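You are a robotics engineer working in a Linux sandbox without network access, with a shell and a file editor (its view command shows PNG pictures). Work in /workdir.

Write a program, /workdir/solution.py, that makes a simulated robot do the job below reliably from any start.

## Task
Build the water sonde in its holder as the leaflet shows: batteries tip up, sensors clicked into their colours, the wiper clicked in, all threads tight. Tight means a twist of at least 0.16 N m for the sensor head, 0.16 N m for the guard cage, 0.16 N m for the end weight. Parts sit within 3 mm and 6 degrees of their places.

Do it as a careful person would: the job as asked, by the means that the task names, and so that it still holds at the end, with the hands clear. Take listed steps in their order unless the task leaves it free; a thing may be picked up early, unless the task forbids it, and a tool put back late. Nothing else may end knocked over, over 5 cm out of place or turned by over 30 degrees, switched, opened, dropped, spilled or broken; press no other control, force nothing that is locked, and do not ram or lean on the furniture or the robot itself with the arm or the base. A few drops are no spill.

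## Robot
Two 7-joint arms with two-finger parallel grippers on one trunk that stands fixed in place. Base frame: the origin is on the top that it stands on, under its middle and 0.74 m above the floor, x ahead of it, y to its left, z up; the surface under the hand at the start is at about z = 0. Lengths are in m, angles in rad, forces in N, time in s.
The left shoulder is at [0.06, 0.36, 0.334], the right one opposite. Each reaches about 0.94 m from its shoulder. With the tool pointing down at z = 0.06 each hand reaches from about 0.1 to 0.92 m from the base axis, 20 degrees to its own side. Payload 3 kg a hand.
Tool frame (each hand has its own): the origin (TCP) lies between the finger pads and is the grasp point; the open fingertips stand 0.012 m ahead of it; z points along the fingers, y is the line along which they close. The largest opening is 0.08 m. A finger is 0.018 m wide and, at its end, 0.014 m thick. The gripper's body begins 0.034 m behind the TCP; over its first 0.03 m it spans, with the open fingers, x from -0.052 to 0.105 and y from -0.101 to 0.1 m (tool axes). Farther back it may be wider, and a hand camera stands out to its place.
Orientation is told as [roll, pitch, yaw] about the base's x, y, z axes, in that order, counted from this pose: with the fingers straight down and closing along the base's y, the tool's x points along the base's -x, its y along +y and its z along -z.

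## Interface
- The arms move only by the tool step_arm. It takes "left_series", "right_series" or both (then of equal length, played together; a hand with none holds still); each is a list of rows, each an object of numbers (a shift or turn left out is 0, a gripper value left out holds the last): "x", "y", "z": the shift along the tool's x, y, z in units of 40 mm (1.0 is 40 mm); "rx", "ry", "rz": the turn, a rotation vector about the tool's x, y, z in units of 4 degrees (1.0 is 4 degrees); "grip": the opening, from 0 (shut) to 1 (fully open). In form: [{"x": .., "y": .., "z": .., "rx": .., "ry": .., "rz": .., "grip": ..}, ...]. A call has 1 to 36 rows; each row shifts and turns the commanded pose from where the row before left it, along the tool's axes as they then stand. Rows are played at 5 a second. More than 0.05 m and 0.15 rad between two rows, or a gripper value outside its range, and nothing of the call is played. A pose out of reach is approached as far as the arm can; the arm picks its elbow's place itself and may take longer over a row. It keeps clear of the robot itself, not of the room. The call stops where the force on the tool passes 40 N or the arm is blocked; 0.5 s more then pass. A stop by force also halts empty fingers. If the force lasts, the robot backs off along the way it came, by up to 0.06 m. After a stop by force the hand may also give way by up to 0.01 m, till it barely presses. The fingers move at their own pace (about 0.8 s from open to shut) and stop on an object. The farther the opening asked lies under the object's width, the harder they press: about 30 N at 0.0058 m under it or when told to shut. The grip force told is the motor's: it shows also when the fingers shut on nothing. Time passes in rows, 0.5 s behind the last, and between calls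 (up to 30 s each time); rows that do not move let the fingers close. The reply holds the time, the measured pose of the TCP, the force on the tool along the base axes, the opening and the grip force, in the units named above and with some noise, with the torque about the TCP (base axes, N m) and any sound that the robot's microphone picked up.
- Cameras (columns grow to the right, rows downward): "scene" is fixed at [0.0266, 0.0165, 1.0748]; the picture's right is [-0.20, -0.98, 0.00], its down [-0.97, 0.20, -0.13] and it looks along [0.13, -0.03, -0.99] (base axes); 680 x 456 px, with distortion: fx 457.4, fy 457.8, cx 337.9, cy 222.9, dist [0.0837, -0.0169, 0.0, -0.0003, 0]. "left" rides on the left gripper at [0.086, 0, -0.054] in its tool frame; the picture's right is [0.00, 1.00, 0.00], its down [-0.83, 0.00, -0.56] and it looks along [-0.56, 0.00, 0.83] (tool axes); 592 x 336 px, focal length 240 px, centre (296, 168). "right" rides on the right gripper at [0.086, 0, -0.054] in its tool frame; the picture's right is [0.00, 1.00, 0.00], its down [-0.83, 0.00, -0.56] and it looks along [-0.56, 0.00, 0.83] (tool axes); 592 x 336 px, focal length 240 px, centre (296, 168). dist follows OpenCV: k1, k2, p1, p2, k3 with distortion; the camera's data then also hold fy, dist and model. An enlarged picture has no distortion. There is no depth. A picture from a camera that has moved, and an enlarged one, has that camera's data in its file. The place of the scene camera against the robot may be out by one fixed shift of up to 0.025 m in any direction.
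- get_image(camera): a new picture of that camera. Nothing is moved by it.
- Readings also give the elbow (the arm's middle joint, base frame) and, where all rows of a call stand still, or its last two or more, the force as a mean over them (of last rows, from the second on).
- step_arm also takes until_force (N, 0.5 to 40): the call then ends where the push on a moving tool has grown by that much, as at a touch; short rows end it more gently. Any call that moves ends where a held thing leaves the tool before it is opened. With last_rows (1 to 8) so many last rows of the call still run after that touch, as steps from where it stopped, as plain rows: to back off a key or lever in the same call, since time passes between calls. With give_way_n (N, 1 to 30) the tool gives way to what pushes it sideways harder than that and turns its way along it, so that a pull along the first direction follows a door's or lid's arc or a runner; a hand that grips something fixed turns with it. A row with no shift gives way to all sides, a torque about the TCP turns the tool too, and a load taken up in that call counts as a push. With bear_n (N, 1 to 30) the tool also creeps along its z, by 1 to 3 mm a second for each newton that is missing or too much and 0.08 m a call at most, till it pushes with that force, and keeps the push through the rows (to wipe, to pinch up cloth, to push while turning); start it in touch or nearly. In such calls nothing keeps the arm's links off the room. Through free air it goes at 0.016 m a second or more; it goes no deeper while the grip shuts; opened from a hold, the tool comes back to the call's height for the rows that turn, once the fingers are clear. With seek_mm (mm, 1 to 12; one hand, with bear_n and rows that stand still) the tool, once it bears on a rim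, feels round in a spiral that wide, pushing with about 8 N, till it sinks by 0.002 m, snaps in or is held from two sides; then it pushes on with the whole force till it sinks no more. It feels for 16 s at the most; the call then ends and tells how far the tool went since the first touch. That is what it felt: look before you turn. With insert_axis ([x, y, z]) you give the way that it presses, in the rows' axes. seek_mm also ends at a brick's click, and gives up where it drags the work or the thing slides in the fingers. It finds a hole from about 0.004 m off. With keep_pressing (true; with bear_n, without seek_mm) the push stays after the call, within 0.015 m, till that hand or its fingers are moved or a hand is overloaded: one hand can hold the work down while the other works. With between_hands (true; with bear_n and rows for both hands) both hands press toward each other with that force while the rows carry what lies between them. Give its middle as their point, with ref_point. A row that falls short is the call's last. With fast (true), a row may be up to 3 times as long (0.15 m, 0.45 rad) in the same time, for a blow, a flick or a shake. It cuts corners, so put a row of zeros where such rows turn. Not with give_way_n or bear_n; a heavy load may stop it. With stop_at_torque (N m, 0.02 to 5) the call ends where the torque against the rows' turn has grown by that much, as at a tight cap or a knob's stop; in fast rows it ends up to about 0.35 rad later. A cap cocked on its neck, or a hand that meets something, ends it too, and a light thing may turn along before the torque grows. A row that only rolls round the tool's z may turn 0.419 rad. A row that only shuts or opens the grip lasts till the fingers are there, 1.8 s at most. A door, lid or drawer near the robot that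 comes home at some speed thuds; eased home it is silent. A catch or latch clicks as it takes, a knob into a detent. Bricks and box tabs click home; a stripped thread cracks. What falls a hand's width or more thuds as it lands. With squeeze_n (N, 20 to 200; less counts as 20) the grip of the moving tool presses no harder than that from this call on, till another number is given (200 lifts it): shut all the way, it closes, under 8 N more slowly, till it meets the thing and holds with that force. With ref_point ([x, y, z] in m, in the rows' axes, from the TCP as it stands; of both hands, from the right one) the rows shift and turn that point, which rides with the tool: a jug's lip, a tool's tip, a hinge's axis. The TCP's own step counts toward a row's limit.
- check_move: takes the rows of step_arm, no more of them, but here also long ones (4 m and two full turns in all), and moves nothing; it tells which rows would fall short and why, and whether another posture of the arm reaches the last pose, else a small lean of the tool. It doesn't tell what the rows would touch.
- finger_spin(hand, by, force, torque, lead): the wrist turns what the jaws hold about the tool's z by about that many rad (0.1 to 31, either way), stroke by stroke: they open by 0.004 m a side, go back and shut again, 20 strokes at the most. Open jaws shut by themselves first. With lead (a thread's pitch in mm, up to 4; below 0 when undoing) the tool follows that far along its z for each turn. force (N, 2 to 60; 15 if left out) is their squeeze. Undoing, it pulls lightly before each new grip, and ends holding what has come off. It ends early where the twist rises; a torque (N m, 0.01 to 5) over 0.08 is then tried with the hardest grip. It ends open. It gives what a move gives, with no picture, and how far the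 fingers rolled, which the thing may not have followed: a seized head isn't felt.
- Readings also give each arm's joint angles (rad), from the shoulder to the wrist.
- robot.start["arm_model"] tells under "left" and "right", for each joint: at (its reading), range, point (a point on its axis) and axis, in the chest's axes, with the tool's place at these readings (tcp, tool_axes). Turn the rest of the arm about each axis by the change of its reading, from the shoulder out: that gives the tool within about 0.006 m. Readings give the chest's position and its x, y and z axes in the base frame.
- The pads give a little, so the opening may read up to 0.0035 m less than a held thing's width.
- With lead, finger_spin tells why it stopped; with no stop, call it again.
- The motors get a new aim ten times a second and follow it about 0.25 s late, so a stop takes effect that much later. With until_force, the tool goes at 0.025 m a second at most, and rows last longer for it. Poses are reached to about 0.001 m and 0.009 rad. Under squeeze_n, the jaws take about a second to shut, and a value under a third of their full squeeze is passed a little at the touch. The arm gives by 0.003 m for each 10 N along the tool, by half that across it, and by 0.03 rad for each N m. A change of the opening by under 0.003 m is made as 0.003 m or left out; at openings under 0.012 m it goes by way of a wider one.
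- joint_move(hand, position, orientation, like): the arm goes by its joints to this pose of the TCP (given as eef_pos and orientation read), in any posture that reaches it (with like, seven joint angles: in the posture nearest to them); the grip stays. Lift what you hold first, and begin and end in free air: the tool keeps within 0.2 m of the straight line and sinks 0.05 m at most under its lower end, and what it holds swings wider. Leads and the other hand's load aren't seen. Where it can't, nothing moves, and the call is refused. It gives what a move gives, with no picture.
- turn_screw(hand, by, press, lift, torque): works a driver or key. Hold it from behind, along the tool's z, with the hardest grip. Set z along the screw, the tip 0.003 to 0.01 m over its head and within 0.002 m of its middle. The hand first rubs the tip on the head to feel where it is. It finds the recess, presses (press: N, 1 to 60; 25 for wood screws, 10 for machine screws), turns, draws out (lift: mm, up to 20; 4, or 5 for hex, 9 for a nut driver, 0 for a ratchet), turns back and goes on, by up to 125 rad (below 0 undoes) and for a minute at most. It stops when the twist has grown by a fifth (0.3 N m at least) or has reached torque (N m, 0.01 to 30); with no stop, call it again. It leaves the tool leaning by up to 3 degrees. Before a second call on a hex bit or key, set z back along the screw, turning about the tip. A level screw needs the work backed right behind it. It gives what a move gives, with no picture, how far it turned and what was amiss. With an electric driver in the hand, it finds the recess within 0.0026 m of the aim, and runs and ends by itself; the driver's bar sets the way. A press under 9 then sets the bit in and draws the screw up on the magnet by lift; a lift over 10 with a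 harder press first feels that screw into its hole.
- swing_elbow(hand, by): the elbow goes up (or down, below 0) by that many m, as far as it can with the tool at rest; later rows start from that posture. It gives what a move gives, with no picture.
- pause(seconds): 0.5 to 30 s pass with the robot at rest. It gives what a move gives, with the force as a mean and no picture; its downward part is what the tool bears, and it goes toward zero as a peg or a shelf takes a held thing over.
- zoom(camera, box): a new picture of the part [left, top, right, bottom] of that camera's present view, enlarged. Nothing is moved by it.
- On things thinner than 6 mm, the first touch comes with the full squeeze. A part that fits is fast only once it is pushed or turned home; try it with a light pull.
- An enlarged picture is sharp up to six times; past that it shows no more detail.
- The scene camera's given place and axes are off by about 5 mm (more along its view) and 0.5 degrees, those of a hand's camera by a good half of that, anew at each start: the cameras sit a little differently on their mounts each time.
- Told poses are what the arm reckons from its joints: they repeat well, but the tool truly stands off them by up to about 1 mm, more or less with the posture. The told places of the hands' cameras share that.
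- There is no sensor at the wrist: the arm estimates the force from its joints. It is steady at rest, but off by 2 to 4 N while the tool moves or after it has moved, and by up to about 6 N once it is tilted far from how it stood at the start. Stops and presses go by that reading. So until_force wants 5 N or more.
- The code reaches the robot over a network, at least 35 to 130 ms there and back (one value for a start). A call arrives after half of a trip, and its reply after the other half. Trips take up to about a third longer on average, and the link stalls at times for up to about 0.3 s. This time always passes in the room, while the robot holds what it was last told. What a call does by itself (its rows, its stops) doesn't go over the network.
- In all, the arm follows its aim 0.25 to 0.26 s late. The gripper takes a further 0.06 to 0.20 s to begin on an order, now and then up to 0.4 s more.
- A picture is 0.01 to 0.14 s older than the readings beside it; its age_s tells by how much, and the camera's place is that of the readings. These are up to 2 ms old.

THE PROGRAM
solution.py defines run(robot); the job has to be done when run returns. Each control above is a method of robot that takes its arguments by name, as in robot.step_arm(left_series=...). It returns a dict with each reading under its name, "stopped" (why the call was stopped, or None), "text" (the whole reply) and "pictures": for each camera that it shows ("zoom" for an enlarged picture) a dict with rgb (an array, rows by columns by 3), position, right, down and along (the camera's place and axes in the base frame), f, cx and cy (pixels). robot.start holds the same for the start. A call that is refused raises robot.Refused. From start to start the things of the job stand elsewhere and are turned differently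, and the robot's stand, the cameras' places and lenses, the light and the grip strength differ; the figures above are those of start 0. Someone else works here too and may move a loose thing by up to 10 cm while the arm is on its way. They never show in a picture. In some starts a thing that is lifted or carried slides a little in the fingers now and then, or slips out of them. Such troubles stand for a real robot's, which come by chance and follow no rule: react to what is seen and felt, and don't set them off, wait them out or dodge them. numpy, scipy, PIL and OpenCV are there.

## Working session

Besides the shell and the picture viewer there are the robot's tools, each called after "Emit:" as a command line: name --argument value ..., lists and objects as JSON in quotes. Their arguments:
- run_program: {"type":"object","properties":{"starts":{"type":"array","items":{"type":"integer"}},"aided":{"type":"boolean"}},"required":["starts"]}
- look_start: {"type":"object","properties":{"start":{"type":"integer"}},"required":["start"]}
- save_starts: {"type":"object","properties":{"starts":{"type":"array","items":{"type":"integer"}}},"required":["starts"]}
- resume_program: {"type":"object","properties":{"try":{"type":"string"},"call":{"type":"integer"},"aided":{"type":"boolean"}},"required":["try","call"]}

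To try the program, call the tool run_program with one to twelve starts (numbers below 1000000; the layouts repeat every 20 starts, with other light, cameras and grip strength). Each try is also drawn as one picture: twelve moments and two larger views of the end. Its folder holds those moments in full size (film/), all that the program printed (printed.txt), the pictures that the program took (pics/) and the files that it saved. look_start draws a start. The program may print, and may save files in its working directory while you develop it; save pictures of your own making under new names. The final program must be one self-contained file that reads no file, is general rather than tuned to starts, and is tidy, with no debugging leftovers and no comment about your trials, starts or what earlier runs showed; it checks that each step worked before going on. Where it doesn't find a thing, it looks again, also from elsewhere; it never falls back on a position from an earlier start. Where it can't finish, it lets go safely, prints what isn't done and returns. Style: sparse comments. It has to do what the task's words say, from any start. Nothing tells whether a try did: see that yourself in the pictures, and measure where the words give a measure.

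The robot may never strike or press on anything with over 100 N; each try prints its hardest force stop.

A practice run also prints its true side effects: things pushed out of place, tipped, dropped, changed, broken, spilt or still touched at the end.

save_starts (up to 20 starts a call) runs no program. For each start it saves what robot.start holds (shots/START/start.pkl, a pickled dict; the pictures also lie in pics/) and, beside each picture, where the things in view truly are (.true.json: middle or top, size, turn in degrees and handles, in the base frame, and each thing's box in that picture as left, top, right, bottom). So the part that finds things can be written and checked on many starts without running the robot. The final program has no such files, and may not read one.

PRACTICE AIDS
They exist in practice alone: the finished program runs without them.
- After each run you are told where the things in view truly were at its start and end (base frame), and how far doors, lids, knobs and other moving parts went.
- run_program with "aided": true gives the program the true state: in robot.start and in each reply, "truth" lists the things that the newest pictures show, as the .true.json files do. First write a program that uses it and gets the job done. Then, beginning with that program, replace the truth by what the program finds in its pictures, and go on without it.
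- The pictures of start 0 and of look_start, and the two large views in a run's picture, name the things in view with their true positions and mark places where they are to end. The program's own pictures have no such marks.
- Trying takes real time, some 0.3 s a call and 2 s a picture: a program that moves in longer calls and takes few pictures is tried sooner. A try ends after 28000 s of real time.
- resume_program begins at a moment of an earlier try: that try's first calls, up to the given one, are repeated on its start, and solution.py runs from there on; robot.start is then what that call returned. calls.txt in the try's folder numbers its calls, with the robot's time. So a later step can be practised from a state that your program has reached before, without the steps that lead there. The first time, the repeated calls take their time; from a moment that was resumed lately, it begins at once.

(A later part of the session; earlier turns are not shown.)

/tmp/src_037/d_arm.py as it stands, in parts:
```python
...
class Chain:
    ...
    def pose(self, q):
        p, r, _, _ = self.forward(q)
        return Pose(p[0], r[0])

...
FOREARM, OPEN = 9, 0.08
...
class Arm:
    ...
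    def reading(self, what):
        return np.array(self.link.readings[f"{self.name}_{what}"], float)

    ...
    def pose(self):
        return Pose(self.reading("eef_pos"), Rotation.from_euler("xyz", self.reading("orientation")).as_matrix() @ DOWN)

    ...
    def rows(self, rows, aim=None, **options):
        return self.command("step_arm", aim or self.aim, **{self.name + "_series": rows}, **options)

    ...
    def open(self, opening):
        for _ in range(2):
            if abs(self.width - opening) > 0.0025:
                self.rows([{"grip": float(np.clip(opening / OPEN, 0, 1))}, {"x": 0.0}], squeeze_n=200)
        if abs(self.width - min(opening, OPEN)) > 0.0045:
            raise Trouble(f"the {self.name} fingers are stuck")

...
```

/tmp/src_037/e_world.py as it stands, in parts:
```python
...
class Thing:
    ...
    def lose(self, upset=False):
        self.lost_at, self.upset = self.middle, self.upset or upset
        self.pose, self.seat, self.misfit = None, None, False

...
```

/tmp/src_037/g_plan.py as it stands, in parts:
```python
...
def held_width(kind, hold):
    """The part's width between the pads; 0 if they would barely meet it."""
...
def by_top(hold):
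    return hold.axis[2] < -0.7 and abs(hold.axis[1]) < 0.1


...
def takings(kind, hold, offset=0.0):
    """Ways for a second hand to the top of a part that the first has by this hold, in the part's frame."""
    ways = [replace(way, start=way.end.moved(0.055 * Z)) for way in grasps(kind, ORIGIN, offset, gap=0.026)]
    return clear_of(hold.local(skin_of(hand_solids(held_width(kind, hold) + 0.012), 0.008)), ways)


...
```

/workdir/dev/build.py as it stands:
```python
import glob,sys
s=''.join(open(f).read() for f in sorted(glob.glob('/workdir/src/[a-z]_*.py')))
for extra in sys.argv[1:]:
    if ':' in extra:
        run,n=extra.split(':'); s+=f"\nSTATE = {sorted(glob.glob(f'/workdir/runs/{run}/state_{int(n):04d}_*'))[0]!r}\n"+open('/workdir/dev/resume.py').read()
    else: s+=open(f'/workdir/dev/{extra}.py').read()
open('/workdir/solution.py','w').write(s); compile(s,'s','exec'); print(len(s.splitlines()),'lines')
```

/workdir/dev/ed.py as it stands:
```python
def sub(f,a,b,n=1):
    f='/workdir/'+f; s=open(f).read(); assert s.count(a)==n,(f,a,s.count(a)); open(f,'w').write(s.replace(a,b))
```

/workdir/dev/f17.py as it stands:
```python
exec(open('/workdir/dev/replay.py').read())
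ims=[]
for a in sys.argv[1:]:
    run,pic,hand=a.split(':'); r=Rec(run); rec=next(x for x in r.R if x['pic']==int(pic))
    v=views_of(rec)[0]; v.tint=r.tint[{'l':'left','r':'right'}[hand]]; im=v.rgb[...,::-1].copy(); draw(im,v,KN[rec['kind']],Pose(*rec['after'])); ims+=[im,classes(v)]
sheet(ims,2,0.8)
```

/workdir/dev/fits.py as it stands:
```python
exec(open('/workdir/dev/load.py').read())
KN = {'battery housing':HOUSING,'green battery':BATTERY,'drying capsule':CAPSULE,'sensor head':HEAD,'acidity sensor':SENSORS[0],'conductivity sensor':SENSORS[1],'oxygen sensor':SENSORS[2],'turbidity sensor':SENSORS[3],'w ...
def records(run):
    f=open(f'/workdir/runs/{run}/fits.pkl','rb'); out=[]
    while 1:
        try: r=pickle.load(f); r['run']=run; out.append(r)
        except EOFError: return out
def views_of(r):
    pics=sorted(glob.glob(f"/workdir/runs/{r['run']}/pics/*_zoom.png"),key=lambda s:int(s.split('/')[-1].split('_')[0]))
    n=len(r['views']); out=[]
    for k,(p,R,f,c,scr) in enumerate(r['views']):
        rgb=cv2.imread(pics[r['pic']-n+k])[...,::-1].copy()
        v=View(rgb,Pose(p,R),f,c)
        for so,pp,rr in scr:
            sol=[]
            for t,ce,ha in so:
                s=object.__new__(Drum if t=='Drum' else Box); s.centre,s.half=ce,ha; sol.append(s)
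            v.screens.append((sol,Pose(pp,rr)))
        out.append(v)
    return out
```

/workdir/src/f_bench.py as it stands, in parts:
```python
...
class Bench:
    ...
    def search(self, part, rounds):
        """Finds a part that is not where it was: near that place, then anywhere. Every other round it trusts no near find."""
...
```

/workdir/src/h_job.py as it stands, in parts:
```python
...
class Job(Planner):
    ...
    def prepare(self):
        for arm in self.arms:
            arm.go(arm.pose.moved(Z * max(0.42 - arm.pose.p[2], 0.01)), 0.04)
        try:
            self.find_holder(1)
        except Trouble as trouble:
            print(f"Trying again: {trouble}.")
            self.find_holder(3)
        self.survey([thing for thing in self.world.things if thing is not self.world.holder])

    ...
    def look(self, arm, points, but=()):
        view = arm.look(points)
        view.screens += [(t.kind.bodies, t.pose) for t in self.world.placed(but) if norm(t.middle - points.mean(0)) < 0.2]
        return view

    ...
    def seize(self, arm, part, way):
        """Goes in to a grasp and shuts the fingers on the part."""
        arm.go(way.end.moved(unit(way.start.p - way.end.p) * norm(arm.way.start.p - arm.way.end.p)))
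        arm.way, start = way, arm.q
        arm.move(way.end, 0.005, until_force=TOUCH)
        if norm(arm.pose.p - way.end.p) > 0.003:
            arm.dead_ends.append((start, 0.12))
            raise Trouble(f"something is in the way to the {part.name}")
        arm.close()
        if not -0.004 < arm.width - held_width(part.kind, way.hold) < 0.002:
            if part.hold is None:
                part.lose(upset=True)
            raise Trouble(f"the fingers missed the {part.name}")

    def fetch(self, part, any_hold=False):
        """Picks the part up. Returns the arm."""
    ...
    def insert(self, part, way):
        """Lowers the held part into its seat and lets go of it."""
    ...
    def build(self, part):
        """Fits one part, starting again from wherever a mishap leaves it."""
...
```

```bash
cd /workdir && for r in 034 035 036 037; do for d in runs/${r}_start*; do grep -h "Trying again" $d/printed.txt | grep -v "plain end" | sed "s/Trying again: //" | sed "s#^#${d#runs/} #" ; done; done | awk '{k=$1; $1=""; a[k]=a[k] ";" $0} END{for(k in a) print k a[k]}' | sort | cut -c1-260; cat dev/replay.py
```

```text
034_start102; the battery left the right hand.; the guard cage left the right hand.
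034_start105; the battery is not where it was.; the battery is not where it was.; the battery is not where it was.; the battery is not where it was.; the battery is not where it was.; the battery is not where it was.; the battery is not where it was.; the batt
034_start111; the battery housing does not go in.; the battery housing does not go in.; the battery housing does not go in.; the battery housing does not go in.; the guard cage is not where it was.
034_start113; the end weight is not on its thread.; no hand can get at the end weight.; no hand can get at the end weight.; no hand can get at the end weight.; no hand can get at the end weight.; no hand can get at the end weight.; no hand can get at the end w
034_start115; the fingers missed the sensor head.
034_start116; the fingers missed the sensor head.; something is in the way of the wiper.; something is in the way of the wiper.; the wiper is not where it was.
034_start117; no hand can get at the wiper.; no hand can get at the wiper.; no hand can get at the wiper.; no hand can get at the wiper.; no hand can get at the wiper.; no hand can get at the wiper.; no hand can get at the wiper.; no hand can get at the wiper.
035_start105; the battery left the left hand.
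035_start111; the wiper does not go in.; the wiper does not go in.; the wiper is not in its seat.; no hand can get at the wiper.; no hand can get at the wiper.; no hand can get at the wiper.; no hand can get at the wiper.; no hand can get at the wiper.; no han
035_start113; the battery left the left hand.
036_start111; the fingers missed the guard cage.; the left fingers are stuck.; the left fingers are stuck.; the left fingers are stuck.; the left fingers are stuck.; the left fingers are stuck.; the left fingers are stuck.; the left fingers are stuck.; the lef
036_start201; the yellow sensor is not where it was.; the yellow sensor is not where it was.; the yellow sensor is not where it was.; the yellow sensor is not where it was.; the yellow sensor is not where it was.; the yellow sensor is not where it was.; the ye
036_start202; the battery housing left the right hand.
036_start203; the battery left the right hand.
036_start206; the battery left the right hand.
036_start207; the fingers missed the battery housing.
036_start213; the fingers missed the sensor head.; the white sensor keeps moving.; the white sensor keeps moving.; the fingers missed the white sensor.; the white sensor keeps moving.; the fingers missed the white sensor.; the fingers missed the white sensor.;
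036_start219; the end weight left the left hand.
037_start205; the end weight does not get tight.
037_start212; the views of the holder disagree.
037_start213; the fingers missed the battery housing.
037_start214; the yellow sensor left the left hand.
037_start218; the fingers missed the guard cage.
037_start220; something is in the way to the guard cage.; the guard cage is not where it was.
# offline replay helpers on recorded runs
exec(open('/workdir/dev/fits.py').read())
import json,re
def run_list(pats): return sorted(r.split('/')[-1] for p in pats for r in glob.glob('/workdir/runs/'+p))
class Rec:
    def __init__(s,run,cast=(1,1,1),gain=1.0):
        s.run=run; s.k=np.float32(cast)*gain
        s.pics=sorted(glob.glob(f"/workdir/runs/{run}/pics/*_zoom.png"),key=lambda p:int(p.split('/')[-1].split('_')[0]))
        s.meta=[json.load(open(p[:-4]+'.json')) for p in s.pics]
        s.R=records(run); s.cal=[r for r in s.R if r['kind']=='holder' and len(r['views'])>2][:2]
        s.mount={}; s.tint={}
        for h,r in zip(HANDS_,s.cal):
            n=len(r['views']); s.mount[h]=s.raw(r['pic']-1).eye.inverse()@Pose(*r['views'][-1][:2])
        for i,h in s.overviews()[:2]: s.tint[h]=table_view([s.view(i+k,h,False) for k in range(4)]).own_tint()
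        n=int(run.split('start')[1])%20; T={}
        for f in glob.glob(f'/workdir/shots/{n}/pics/*.true.json'):
            for t in json.load(open(f))['things']: T[t['name'],tuple(np.round(t['centre'],2))]=t
        s.truth=list(T.values()); s.log=open(f'/workdir/runs/{run}/log.txt').read().splitlines()
    def paint(s,rgb):
        if (s.k==1).all(): return rgb
        return np.where(rgb==255,255,np.clip(rgb*s.k+0.5,0,255)).astype('u1')
    def raw(s,i): return View.of(dict(s.meta[i],rgb=s.paint(cv2.imread(s.pics[i])[...,::-1].copy())))
    def view(s,i,hand,calibrated=True,width=0.08):
        v=s.raw(i); tool=v.eye@CAM.inverse()
        if calibrated: v.eye=v.eye@s.mount[hand]; v.tint=s.tint[hand]
        f=hand_solids(width)[:5]; v.screens.append((f,tool))
        for so in f[:4]: v.hide(tool(so.skin(1.0)),0.002)
        return v
    def overviews(s):
        i=0; out=[]
        while i+3<len(s.meta):
            if all(norm(np.array(s.meta[i+k]['position'])-s.meta[i]['position'])<0.002 for k in range(4)) and s.meta[i]['position'][2]>0.5:
                out.append((i,'left' if s.meta[i]['position'][1]>0 else 'right')); i+=4
            else: i+=1
        return out
    def table(s,i,hand,calibrated=True):
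        v=table_view([s.view(i+k,hand,calibrated) for k in range(4)])
        v.tint=s.tint[hand]
        for so in POST[:3]: v.hide(so.skin(1.0))
        for y in (0.36,-0.36): v.hide(ARM_BASE[0].skin(1.0)+[0.06,y,0])
        return v
HANDS_=('left','right')
CAM=Pose(np.array([0.086,0,-0.054]),Rotation.from_matrix(np.array([[0,1,0],[-0.83,0,-0.56],[-0.56,0,0.83]]).T).as_matrix())
NAMES={'battery':'green battery','red sensor':'acidity sensor','yellow sensor':'conductivity sensor','green sensor':'oxygen sensor','white sensor':'turbidity sensor'}
```

```bash
cd /workdir && python3 dev/f17.py 038_start302:70:l 038_start302:124:l 038_start307:68:l 038_start307:120:l && echo ok
```

```text
ok
```

View /workdir/v/m.png

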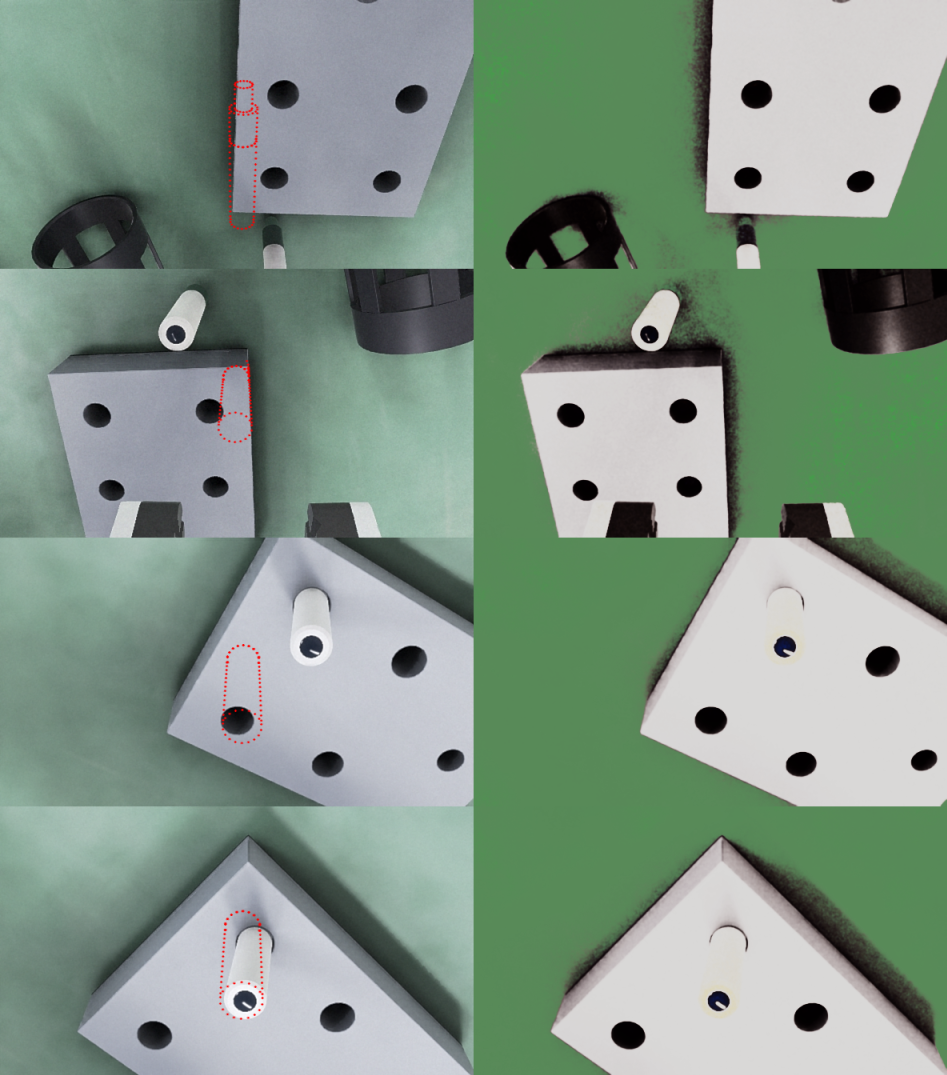

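```bash
cd /workdir && python3 - <<'E'
import glob,re,collections
C=collections.Counter()
for f in sorted(glob.glob('runs/0[3][0-9]_*/log.txt')):
    last=None
    for l in open(f):
        m=re.search(r'plan_pick (.*?) (left|right) end.*\((-?[\d.]+), \((.*?)\), ([\d.]+)\)',l)
        if m: last=(m.group(1),tuple(abs(int(x)) for x in m.group(4).split(',')),m.group(5)); continue
        if last and 'TROUBLE in fetch' in l and ('missed' in l or 'in the way' in l): C[last,'BAD']+=1; last=None
        elif last and re.search(r'\] +(fetch|insert|hand_over|put_down)',l) and 'TROUBLE' not in l:
            if re.search(r'\] +(insert|hand_over|put_down)',l): C[last,'ok']+=1; last=None
for k,v in sorted(C.items(),key=lambda kv:(kv[0][0][1],kv[0][0][0])):
    if max(k[0][1])>22 or k[0][1][2] or k[1]=='BAD': print(k,v)
E
grep -n "fingers missed the wiper" -B3 runs/038_start300/log.txt | head -8 | cut -c1-200; sed -n 586,590p runs/038_start300/calls.txt | cut -c1-250; cat dev/p5.py | head -40
```

```text
241-[581 991s]   plan_pick wiper right end [ 219.  -360.4   16. ] yaw -4 cost 6.08 q [-0.  -0.   0.   2.8  0.   1.2  0. ](0.0, (0, 45, -55), 0.02) cpu 2.2
242-[585 1002s]   best wiper 1.00 [ 162.8 -413.8    4.8] up 0
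243-[585 1002s]   fit 98 wiper 0.63 moved [-2.6  0.2  0. ] err [-0.7  0.8 -0.1] tilt 88.7/88 yaw 141/142
244:[588 1010s] !! TROUBLE in fetch : the fingers missed the wiper
--
257-[638 1114s]   plan_pick wiper right end [ 214.2 -373.2   16. ] yaw -19 cost 5.57 q [-0.2 -0.1  0.   2.8  0.1  1.2  0. ](0.0, (0, 45, -55), 0.02) cpu 2.2
258-[646 1134s]   best wiper 1.00 [ 147.2 -411.4    4.8] up 0
259-[646 1134s]   fit 116 wiper 0.60 moved [-0.9 -0.7  0. ] err [-0.5 -0.1 -0.1] tilt 88.7/88 yaw 126/126
586 1003.0 s step_arm
587 1008.0 s step_arm
588 1009.8 s step_arm
589 1011.8 s step_arm
590 1014.1 s step_arm
src=open('dev/p2.py').read().split("if __name__")[0]; exec(src)
import collections
n,name=int(sys.argv[1]),sys.argv[2]
F,J=world_job(n)
part=[p for p in J.world.parts if p.name==name][-1]
with J.world.at_turn_of(part):
    for arm in J.arms:
        ob=J.obstacles(arm,PARK,[part]); res=[]
        for lean in sum(LEANS,[]):
          for off in (0,.007,-.007):
            W=grasps(part.kind,part.pose,off,lean,.02)
            if not W: continue
            p=np.array([w.end.p for w in W]); r=np.array([w.end.r for w in W])
            hs=hand_slack(p,r,W[0].opening,ob.points); W=[w for w,h in zip(W,hs) if h>-.006]
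            if not W: continue
            q,ix=arm.chain.postures([w.start for w in W])
            for qq,k in zip(q,ix):
                w=W[k]; Q=[];ok=True
                for P in w.poses:
                    qq,s=arm.chain.solve([P],qq,5); Q.append(qq[0]); ok&=s[0]
                if not ok: continue
                Q=np.array(Q); p,r,balls=arm.chain.balls(Q)
                g=np.hstack([ob.others.query(balls[:,:FOREARM])[0],ob.all.query(balls[:,FOREARM:])[0]])-BALL_RADII-.008
                fl=(p[:,2,None]+r[:,2]@skin_of(hand_solids(w.opening),1.).T).min(); hs=hand_slack(p,r,w.opening,ob.points)
                res.append((min(g.min(),hs.min(),fl if fl<0 else 1),lean,off,round(np.degrees(np.arctan2(-w.end.r[1,0],-w.end.r[0,0]))),'ball',np.unravel_index(g.argmin(),g.shape)[1].item(),round(g.min()*1e3,1),'hand',np.round(hs*1e3,1),'floor',round(fl*1e3,1)))
        for x in sorted(res,key=lambda x:-x[0])[:6]: print(arm.name,*x[1:])Traceback (most recent call last):
  File "<stdin>", line 12, in <module>
IndexError: tuple index out of range
```

```bash
cd /workdir && python3 - <<'E'
import glob,re,collections
C=collections.defaultdict(list)
for f in sorted(glob.glob('runs/0[3][0-9]_*/log.txt')):
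    last=None
    for l in open(f):
        m=re.search(r'plan_pick (.*?) (left|right) end.*\((-?[\d.]+), \((.*?)\), ([\d.]+)\)',l)
        if m: last=(m.group(1),tuple(abs(int(x)) for x in (m.group(4)+',0').split(','))[:3],m.group(5)); continue
        if last and 'TROUBLE in fetch' in l and ('missed' in l or 'in the way' in l): C[last,'BAD'].append(f[5:17]); last=None
        elif last and re.search(r'\] +(insert|hand_over|put_down)',l): C[last,'ok'].append(f[5:17]); last=None
for k,v in sorted(C.items(),key=lambda kv:(kv[0][0][1],kv[0][0][0])):
    if max(k[0][1])>22 or k[0][1][2] or k[1]=='BAD': print(k,len(v),v[-2:])
E
ls runs/038_start300/pics | sed -n '190,200p'; python3 dev/f17.py 038_start300:98:r 038_start300:116:r && echo ok
```

```text
(('battery housing', (0, 0, 0), '0.02'), 'BAD') 2 ['036_start207', '037_start213']
(('guard cage', (0, 0, 0), '0.02'), 'BAD') 2 ['037_start220', '038_start303']
(('sensor head', (0, 0, 0), '0.02'), 'BAD') 3 ['034_start116', '036_start213']
(('white sensor', (0, 0, 0), '0.02'), 'BAD') 10 ['036_start213', '036_start213']
(('wiper', (0, 0, 25), '0.02'), 'ok') 3 ['036_start202', '037_start213']
(('yellow sensor', (0, 0, 25), '0.02'), 'ok') 1 ['037_start214']
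(('white sensor', (0, 22, 35), '0.02'), 'ok') 1 ['038_start300']
(('wiper', (0, 45, 55), '0.02'), 'ok') 1 ['036_start215']
(('wiper', (0, 45, 55), '0.02'), 'BAD') 4 ['038_start300', '038_start300']
(('guard cage', (15, 15, 0), '0.02'), 'BAD') 1 ['037_start218']
(('guard cage', (20, 30, 0), '0.02'), 'ok') 1 ['036_start207']
(('guard cage', (25, 0, 0), '0.02'), 'ok') 2 ['034_start119', '036_start219']
(('guard cage', (25, 15, 0), '0.02'), 'BAD') 1 ['036_start111']
(('guard cage', (25, 15, 0), '0.02'), 'ok') 1 ['037_start111']
582_zoom.png
583_zoom.json
583_zoom.png
596_zoom.json
596_zoom.png
599_zoom.json
599_zoom.png
616_zoom.json
616_zoom.png
633_zoom.json
633_zoom.png
ok
```

View /workdir/v/m.png

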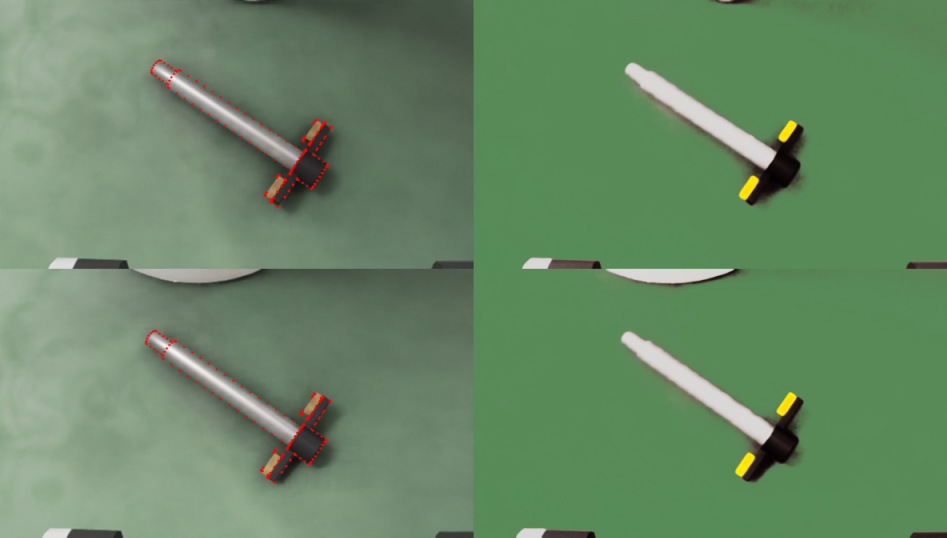

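```bash
cd /workdir && grep -n "45, -\?55" -A14 runs/036_start215/log.txt | cut -c1-210 | head -40; ls runs/038_start300 | grep -n wiper; grep -n "build wiper" runs/038_start300/log.txt; sed -n '/build wiper/,/DROP/p' runs/038_start300/log.txt | cut -c1-200
```

```text
190:[437 758s]   plan_pick wiper right end [ 206.3 -535.6   16. ] yaw -128 cost 3.21 q [-1.6 -0.1  0.2  2.9  0.7  1.1  0.3](0.0, (0, 45, 55), 0.02) cpu 2.9
191-[444 775s]   best wiper 0.79 [ 169.6 -528.1    4.8] up 0 cpu 0.1
192-[444 775s]   fit 71 wiper 0.59 moved [-0.1  0.1  0. ] err [ 0.5 -2.2 -0.1] tilt 88.7/88 yaw 88/88
193-[448 785s] hand_over right wiper
194-[448 785s]   plan_handover right wiper left end [ 267.  -201.   222.1] yaw -146 cost 0.20 q [ 1.3  0.  -0.1  2.4 -0.4  0.3 -0.9] giver [-0.4  0.5  0.2  2.5  0.8  1.9  0.2] cpu 0.7
195-[457 800s]   held 73 wiper 0.48 0.48 0 hold [-26.9   0.2 -10.4] d [2.  0.2 2.6] deg [ 0.8 -0.   0.6] err [ 0.7  0.8 -0.7] tilt 28.5/28 yaw -145/-143
196-[469 821s]   held 74 wiper 0.17 0.17 0 hold [ 0.  -0.  93.3] d [ 0.  -0.  -1.7] deg [0. 0. 0.] err [ 0.9 -0.2  1.9] tilt 0.2/0 yaw -162/-160
197-[469 821s]   fit 74 sensor head 0.73 moved [0.5 0.4 0. ] err [ 0.1 -0.3  0.4] tilt 0.0/0 yaw -162/-162
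198-[472 826s]   held 75 wiper 0.31 0.31 0 hold [ 0.   0.  92.3] d [ 0.   0.  -2.7] deg [0. 0. 0.] err [0.6 0.4 2.3] tilt 0.2/0 yaw -162/-160
199-[472 826s]   fit 75 sensor head 0.80 moved [-0.3  0.1  0. ] err [-0.2 -0.2  0.4] tilt 0.0/0 yaw -162/-162
200-[477 832s]     l step_arm 8 {'until_force': 8} p [ 329.8 -100.5  213.5] F [-0.7  1.6  1.8] Mz -0.19 q7 -1.784 w 0.0124 g 36.9 row 8 (left hand): TOUCH was asked; the commanded pose now l  
201-[483 843s]     l step_arm 17 {'until_force': 8} p [ 330.3 -100.7  224.6] F [-0.1  1.   2. ] Mz -0.01 q7 -1.791 w 0.0 g 28.4 row 16 (left hand): TOUCH was asked; the commanded pose now   
202-[484 846s]     l step_arm 12 {'until_force': 28} p [ 330.6 -102.3  223.4] F [-2.2  5.5 24.7] Mz -0.11 q7 -1.789 w 0.0 g 28.6  snap 
203-[485 847s]   touch_top wiper high 0.1 cpu 0.2
204-[485 847s] build guard cage
33:state_0560_build_wiper.pkl
232:[560 951s] build wiper
[560 951s] build wiper
[560 951s]   plan_pick wiper left end [ 216.6 -357.6   16.1] yaw 48 cost 4.01 q [ 1.3  0.7 -0.   1.7  1.2  0.7  1.2](0.0, (0, 42, 0), 0.02) cpu 2.2
[565 959s]   best wiper 1.00 [ 170.6 -408.8    4.8] up 0
[565 959s]   fit 96 wiper 0.57 moved [-3.4 -3.4  0. ] err [ 1.8 -0.6 -0.1] tilt 88.7/88 yaw 138/138
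[569 969s] DROP wiper lift [ 213.4 -360.9  104.7]
```

```bash
cd /workdir && cat dev/resume.py; ls dev | tr '\n' ' '; sed -n 572,590p runs/038_start300/calls.txt | tr '\n' ';'
```

```text
# ================= dev resume =================
def _resume(robot):
    job = _load(STATE)
    try: (EXPERIMENT if 'EXPERIMENT' in globals() else Job.assemble)(job)
    except Trouble as t: print('Stopped', t)
    if 'EXPERIMENT' not in globals(): job.finish(); print([p.name for p in job.world.parts if not p.built])
_run = _resume
__pycache__ b1.py b2.py b3.py b4.py build.py c1.py c2.py c3.py c4.py c5.py c6.py ed.py f1.py f10.py f11.py f12.py f13.py f14.py f15.py f16.py f17.py f2.py f3.py f4.py f5.py f6.py f7.py f8.py f9.py fake.py fits.py fix16.npy geo.py hooks.py k1.py kin0.py lay.py lg.sh lib0.py lib1.py load.py m.py m1.py m2.py measure.py mos.py p1.py p2.py p3.py p4.py p5.py p6.py rect.py replay.py resume.py s1.py s2.py t1.py t2.py t3.py t4.py t5.py t6.py t7.py t8.py t9.py w1.py x_check.py x_check2.py x_drop.py x_survey.py 572 973.4 s step_arm;573 974.6 s step_arm;574 978.2 s joint_move;575 980.9 s joint_move;576 983.4 s joint_move;577 984.5 s pause;578 987.7 s joint_move;579 990.2 s joint_move;580 991.3 s pause;581 991.4 s zoom;582 999.5 s joint_move;583 1000.6 s pause;584 1001.9 s step_arm;585 1002.0 s zoom;586 1003.0 s step_arm;587 1008.0 s step_arm;588 1009.8 s step_arm;589 1011.8 s step_arm;590 1014.1 s step_arm;
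```

```bash
cd /workdir && cat > dev/x_skew.py <<'E'

def EXPERIMENT(job):
    job.link.readings = job.link.robot.start
    for a in job.arms: a.aim = a.pose
    part = job.world.wiper
    part.lose(upset=True)
    job.search(part, 1)
    close = Arm.close
    def spy(self, squeeze=200):
        def shot():
            v = self.look(part.skin); print('w', self.width, 'F', self.reading('force'), 'p', self.pose.p * 1e3, [(t['centre'], t['yaw'], t['tilt']) for t in _S['truth'] or [] if t['name'] == 'wiper'])
        shot()
        for w in (0.04, 0.03, 0.022, 0.016):
            self.rows([{'grip': w / OPEN}, {'x': 0.0}, {'x': 0.0}]); shot()
        close(self, squeeze); shot()
    Arm.close = spy
    job.fetch(part)
E
python3 - <<'E'
s=open('/workdir/dev/build.py').read()
E
python3 dev/build.py hooks x_skew 038_start300:560
```

```text
2196 lines
```

Emit:
resume_program --try "038_start300" --call 573 --aided true

```text
start 300: the program ran to its end; ended at 1015 s after 25 calls; force stops 0; side effects: sonde wiper is still touched; picture: runs/039_start300/film.png
truly, at the start (base frame, m): battery housing middle [0.11, 0.22, 0.037], turned -62.0 degrees; green battery middle [0.226, 0.195, 0.025], turned -17.0 degrees; green battery middle [0.426, -0.026, 0.025], turned -160.0 degrees; green battery middle [0.451, 0.222, 0.025], turned -110.0 degrees; green battery middle [0.374, 0.037, 0.025], turned -11.0 degrees; drying capsule middle [0.266, 0.25, 0.036], turned -89.0 degrees; sensor head middle [0.126, 0.12, 0.029], turned -100.0 degrees; acidity sensor middle [0.345, -0.163, 0.032], turned -118.0 degrees; conductivity sensor middle [0.374, -0.229, 0.036], turned -118.0 degrees; oxygen sensor middle [0.324, -0.203, 0.04], turned -118.0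 degrees; turbidity sensor middle [0.394, -0.189, 0.044], turned -118.0 degrees; wiper middle [0.2, -0.373, 0.006], turned 138.0 degrees; guard cage middle [0.134, 0.018, 0.029], turned 8.0 degrees; end weight middle [0.357, 0.116, 0.01], turned -92.0 degrees; leaflet middle [0.584, -0.036, 0.133], turned -93.0 degrees; sample bottle middle [0.66, -0.42, 0.068], turned -107.0 degrees
truly, at the end (base frame, m): battery housing middle [0.28, 0.0, 0.045], turned -89.0 degrees; green battery middle [0.281, -0.015, 0.073], turned -123.0 degrees; sensor head middle [0.28, 0.0, 0.099], turned -163.0 degrees; acidity sensor middle [0.264, -0.005, 0.144], turned -115.0 degrees; conductivity sensor middle [0.285, -0.016, 0.148], turned 32.0 degrees; oxygen sensor middle [0.296, 0.004, 0.152], turned -76.0 degrees; turbidity sensor middle [0.275, 0.016, 0.156], turned -68.0 degrees; wiper middle [0.186, -0.385, 0.006], turned 129.0 degrees; guard cage middle [0.127, 0.017, 0.029], turned 98.0 degrees; end weight middle [0.357, 0.116, 0.01], turned -92.0 degrees; sensor block middle [0.349, -0.216, 0.015], turned -118.0 degrees; sample bottle middle [0.66, -0.42, 0.068], turned -107.0 degrees
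w 0.0667 F [-0.2 -2.5 -1.8] p [ 216.6 -360.5   16.4] [([0.193, -0.378, 0.006], 142.0, 88)]
w 0.04 F [-0.1 -2.5 -1.8] p [ 216.6 -360.6   16.4] [([0.192, -0.381, 0.006], 140.0, 88)]
w 0.03 F [-0.1 -2.6 -1.8] p [ 216.6 -360.6   16.4] [([0.191, -0.385, 0.006], 138.0, 88)]
w 0.0227 F [ 0.5 -2.8  2.3] p [ 216.7 -360.3   17.5] [([0.188, -0.385, 0.006], 133.0, 88)]
w 0.0184 F [-0.2 -3.1 10.2] p [ 217.7 -360.1   19.8] [([0.186, -0.385, 0.006], 129.0, 88)]
w 0.0181 F [-0.4 -2.8 10.4] p [ 217.8 -360.    19.8] [([0.186, -0.385, 0.006], 129.0, 88)]
Stopped the fingers missed the wiper
```

```bash
cd /workdir && python3 - <<'E'
import cv2,glob,numpy as np
f=sorted(glob.glob('runs/039_start300/pics/*_zoom.png'),key=lambda p:int(p.split('/')[-1].split('_')[0]))[-6:]
im=[cv2.resize(cv2.imread(x),None,fx=.8,fy=.8) for x in f]
cv2.imwrite('v/m.png',np.vstack([np.hstack(im[i:i+2]) for i in (0,2,4)])); print('ok')
E
```

```text
ok
```

View /workdir/v/m.png

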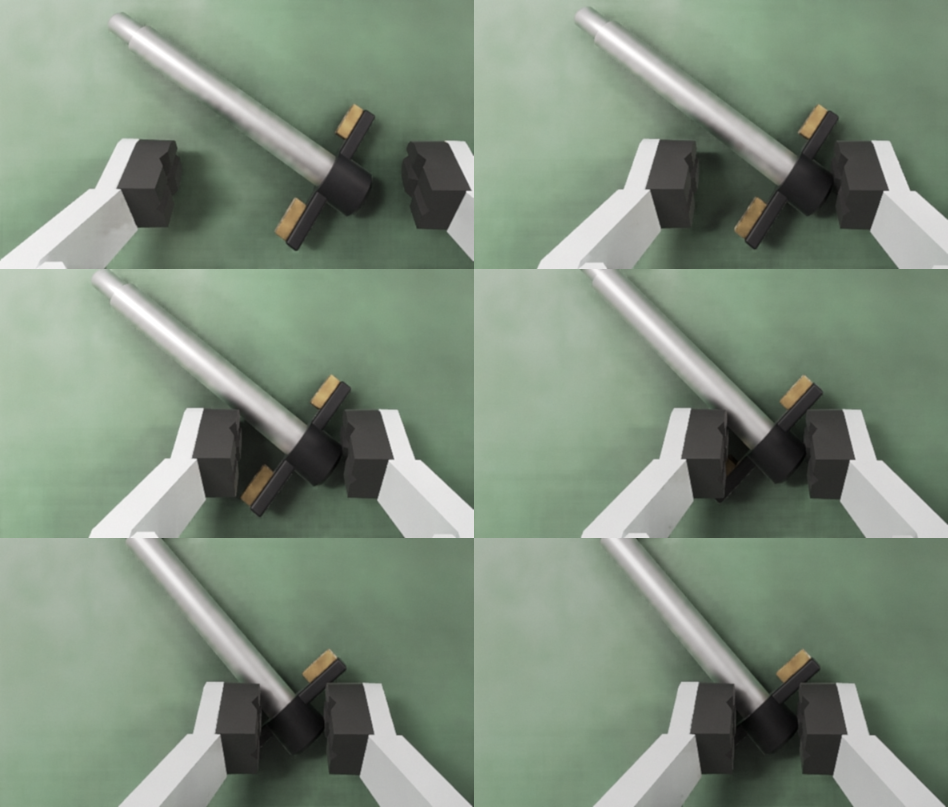

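```bash
cd /workdir && cp -r src /tmp/src_038 && python3 - <<'E'
import sys; sys.path.insert(0,'dev')
from ed import sub
sub('h_job.py','''        if not -0.004 < arm.width - held_width(part.kind, way.hold) < 0.002:
''','''        only_moved = not (by_top(way.hold) or takings(part.kind, way.hold))
        if not -0.004 < arm.width - held_width(part.kind, way.hold) < (0.012 if only_moved else 0.002):
''') if False else None
E
cat dev/ed.py; cat dev/b3.py; cat dev/b1.py
```

```text
def sub(f,a,b,n=1):
    f='/workdir/'+f; s=open(f).read(); assert s.count(a)==n,(f,a,s.count(a)); open(f,'w').write(s.replace(a,b))
# close-look benchmark
exec(open('/workdir/dev/replay.py').read())
import os
CAST=eval(os.environ.get('CAST','(1,1,1)')); ONLY=os.environ.get('ONLY',''); rng=np.random.default_rng(1); out=[]
_fe=fit_edges
def fit_edges(*a,**k):
    x=_fe(*a,**k); SH.append(round(x[1],2)); return x
for run in run_list(sys.argv[1:]):
    r=Rec(run,CAST); poses=pickle.load(open(f'/workdir/runs/{run}/world.pkl','rb'))[0]; hand=None; seen=set()
    for a,b in zip(r.log,r.log[1:]):
        if m:=re.search(r'plan_pick .*?(left|right) end',a): hand=m.group(1)
        m=re.search(r'best (.*) (\d\.\d\d) \[',a); n=re.search(r'fit (\d+) ',b)
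        if not(m and n and hand) or ONLY not in m.group(1): continue
        rec=next(x for x in r.R if x['pic']==int(n.group(1))); w=World()
        for t,(p,L,nm) in zip(w.things,poses):
            if nm=='block' and p: t.pose=Pose(*p); t.kind=BLOCKS[int(L>0.025)]
        part=next(t for t in w.parts if t.name==m.group(1)); pose=Pose(*rec['after'])
        T=[x for x in rec['truth'] or [] if KN.get(x['name']) is part.kind]
        if not T: continue
        x=min(T,key=lambda x:norm(pose(part.kind.middle)-x['centre']))
        if norm(pose(part.kind.middle)-x['centre'])>0.006: continue
        v=r.view(rec['pic']-1,hand,width=0.035 if part.kind.slim else 0.078); v.screens=views_of(rec)[0].screens
        part.pose=pose.moved(np.append(rng.normal(0,0.004,2),0)); SH=[]; sc=[]
        best=w.find; w.find=lambda *a,**k:(sc.append((x_:=best(*a,**k))[0]),x_)[1]; t0=time.process_time()
        got=w.measure(v,part)
        e=None if got is None else norm((got(part.kind.middle)-x['centre'])[:2])*1e3
        out.append((part.name,sc[0][0],max(SH,default=0),e,time.process_time()-t0))
        if got is not None and part.kind is not CAGE and angle(got.axis,pose.axis)>0.05: print('AXIS',run,rec['pic'],part.name,np.degrees(angle(got.axis,pose.axis)),SH)
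        if e is None or e>2.2 or sc[0][0]<0.62 or max(SH)<(0.42 if part.kind is WIPER else 0.62): print(run,rec['pic'],part.name,f'{sc[0][0]:.2f}',SH[:4],e and round(e,1),flush=True)
for k in sorted({o[0] for o in out}):
    v=np.array([(o[1],o[2],99 if o[3] is None else o[3],o[4]) for o in out if o[0]==k]); print(k,len(v),'score',v[:,0].min().round(2),np.median(v[:,0]).round(2),'share',v[:,1].min(),np.median(v[:,1]).round(2),'err',v[:,2].max().round(1),np.median(v[:,2]).round(1),'cpu',v[:,3].mean().round(1))
# survey benchmark: first round only
exec(open('/workdir/dev/replay.py').read())
for run in run_list(sys.argv[1:]):
    r=Rec(run); ov=r.overviews(); w=World(); sc={}
    best=w.best
    def spy(views,t,*a,**k):
        x=best(views,t,*a,**k); sc[t]=x[0]; return x
    w.best=spy
    vs=[r.table(i,h,False) for i,h in ov[:2]]; te=[np.round(np.log(v.tint/r.tint[h])[[0,2]],2).tolist() for v,(i,h) in zip(vs,ov)]
    d=w.spot(vs,[w.leaflet,w.holder]); hp=Pose(*r.cal[1]['after'])
    out=f"{run[:3]} {run[9:]} leaf {sc[w.leaflet]:.2f} hold {sc[w.holder]:.2f}"+('' if w.holder.pose and norm(w.holder.pose.p-hp.p)<0.015 else ' HOLDER WRONG'); w.holder.pose=hp
    k=[j for j,(i,h) in enumerate(ov) if i>=r.cal[1]['pic']][0]
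    vs=[r.table(i,h) for i,h in ov[k:k+2]]; d=w.spot(vs,[t for t in w.things if t is not w.holder])
    for t in w.things[2:]:
        T=[x for x in r.truth if x['name'].endswith(NAMES.get(t.name,t.name))]
        e=None if t.pose is None else min([norm((t.middle-x['centre'])[:2]) for x in T],default=-1)
        if t.pose is None: out+=f' | {t.name} none {sc[t]:.2f}'
        elif e>0.012 and T and not (t.name in('block','battery') and len(T)<(2 if t.name=='block' else 4)): out+=f' | {t.name} WRONG {sc[t]:.2f} {e*1e3:.0f}'+'?'*(t in d)
        elif sc[t]<0.68: out+=f' | {t.name} {sc[t]:.2f}'
    print(out,flush=True)
```

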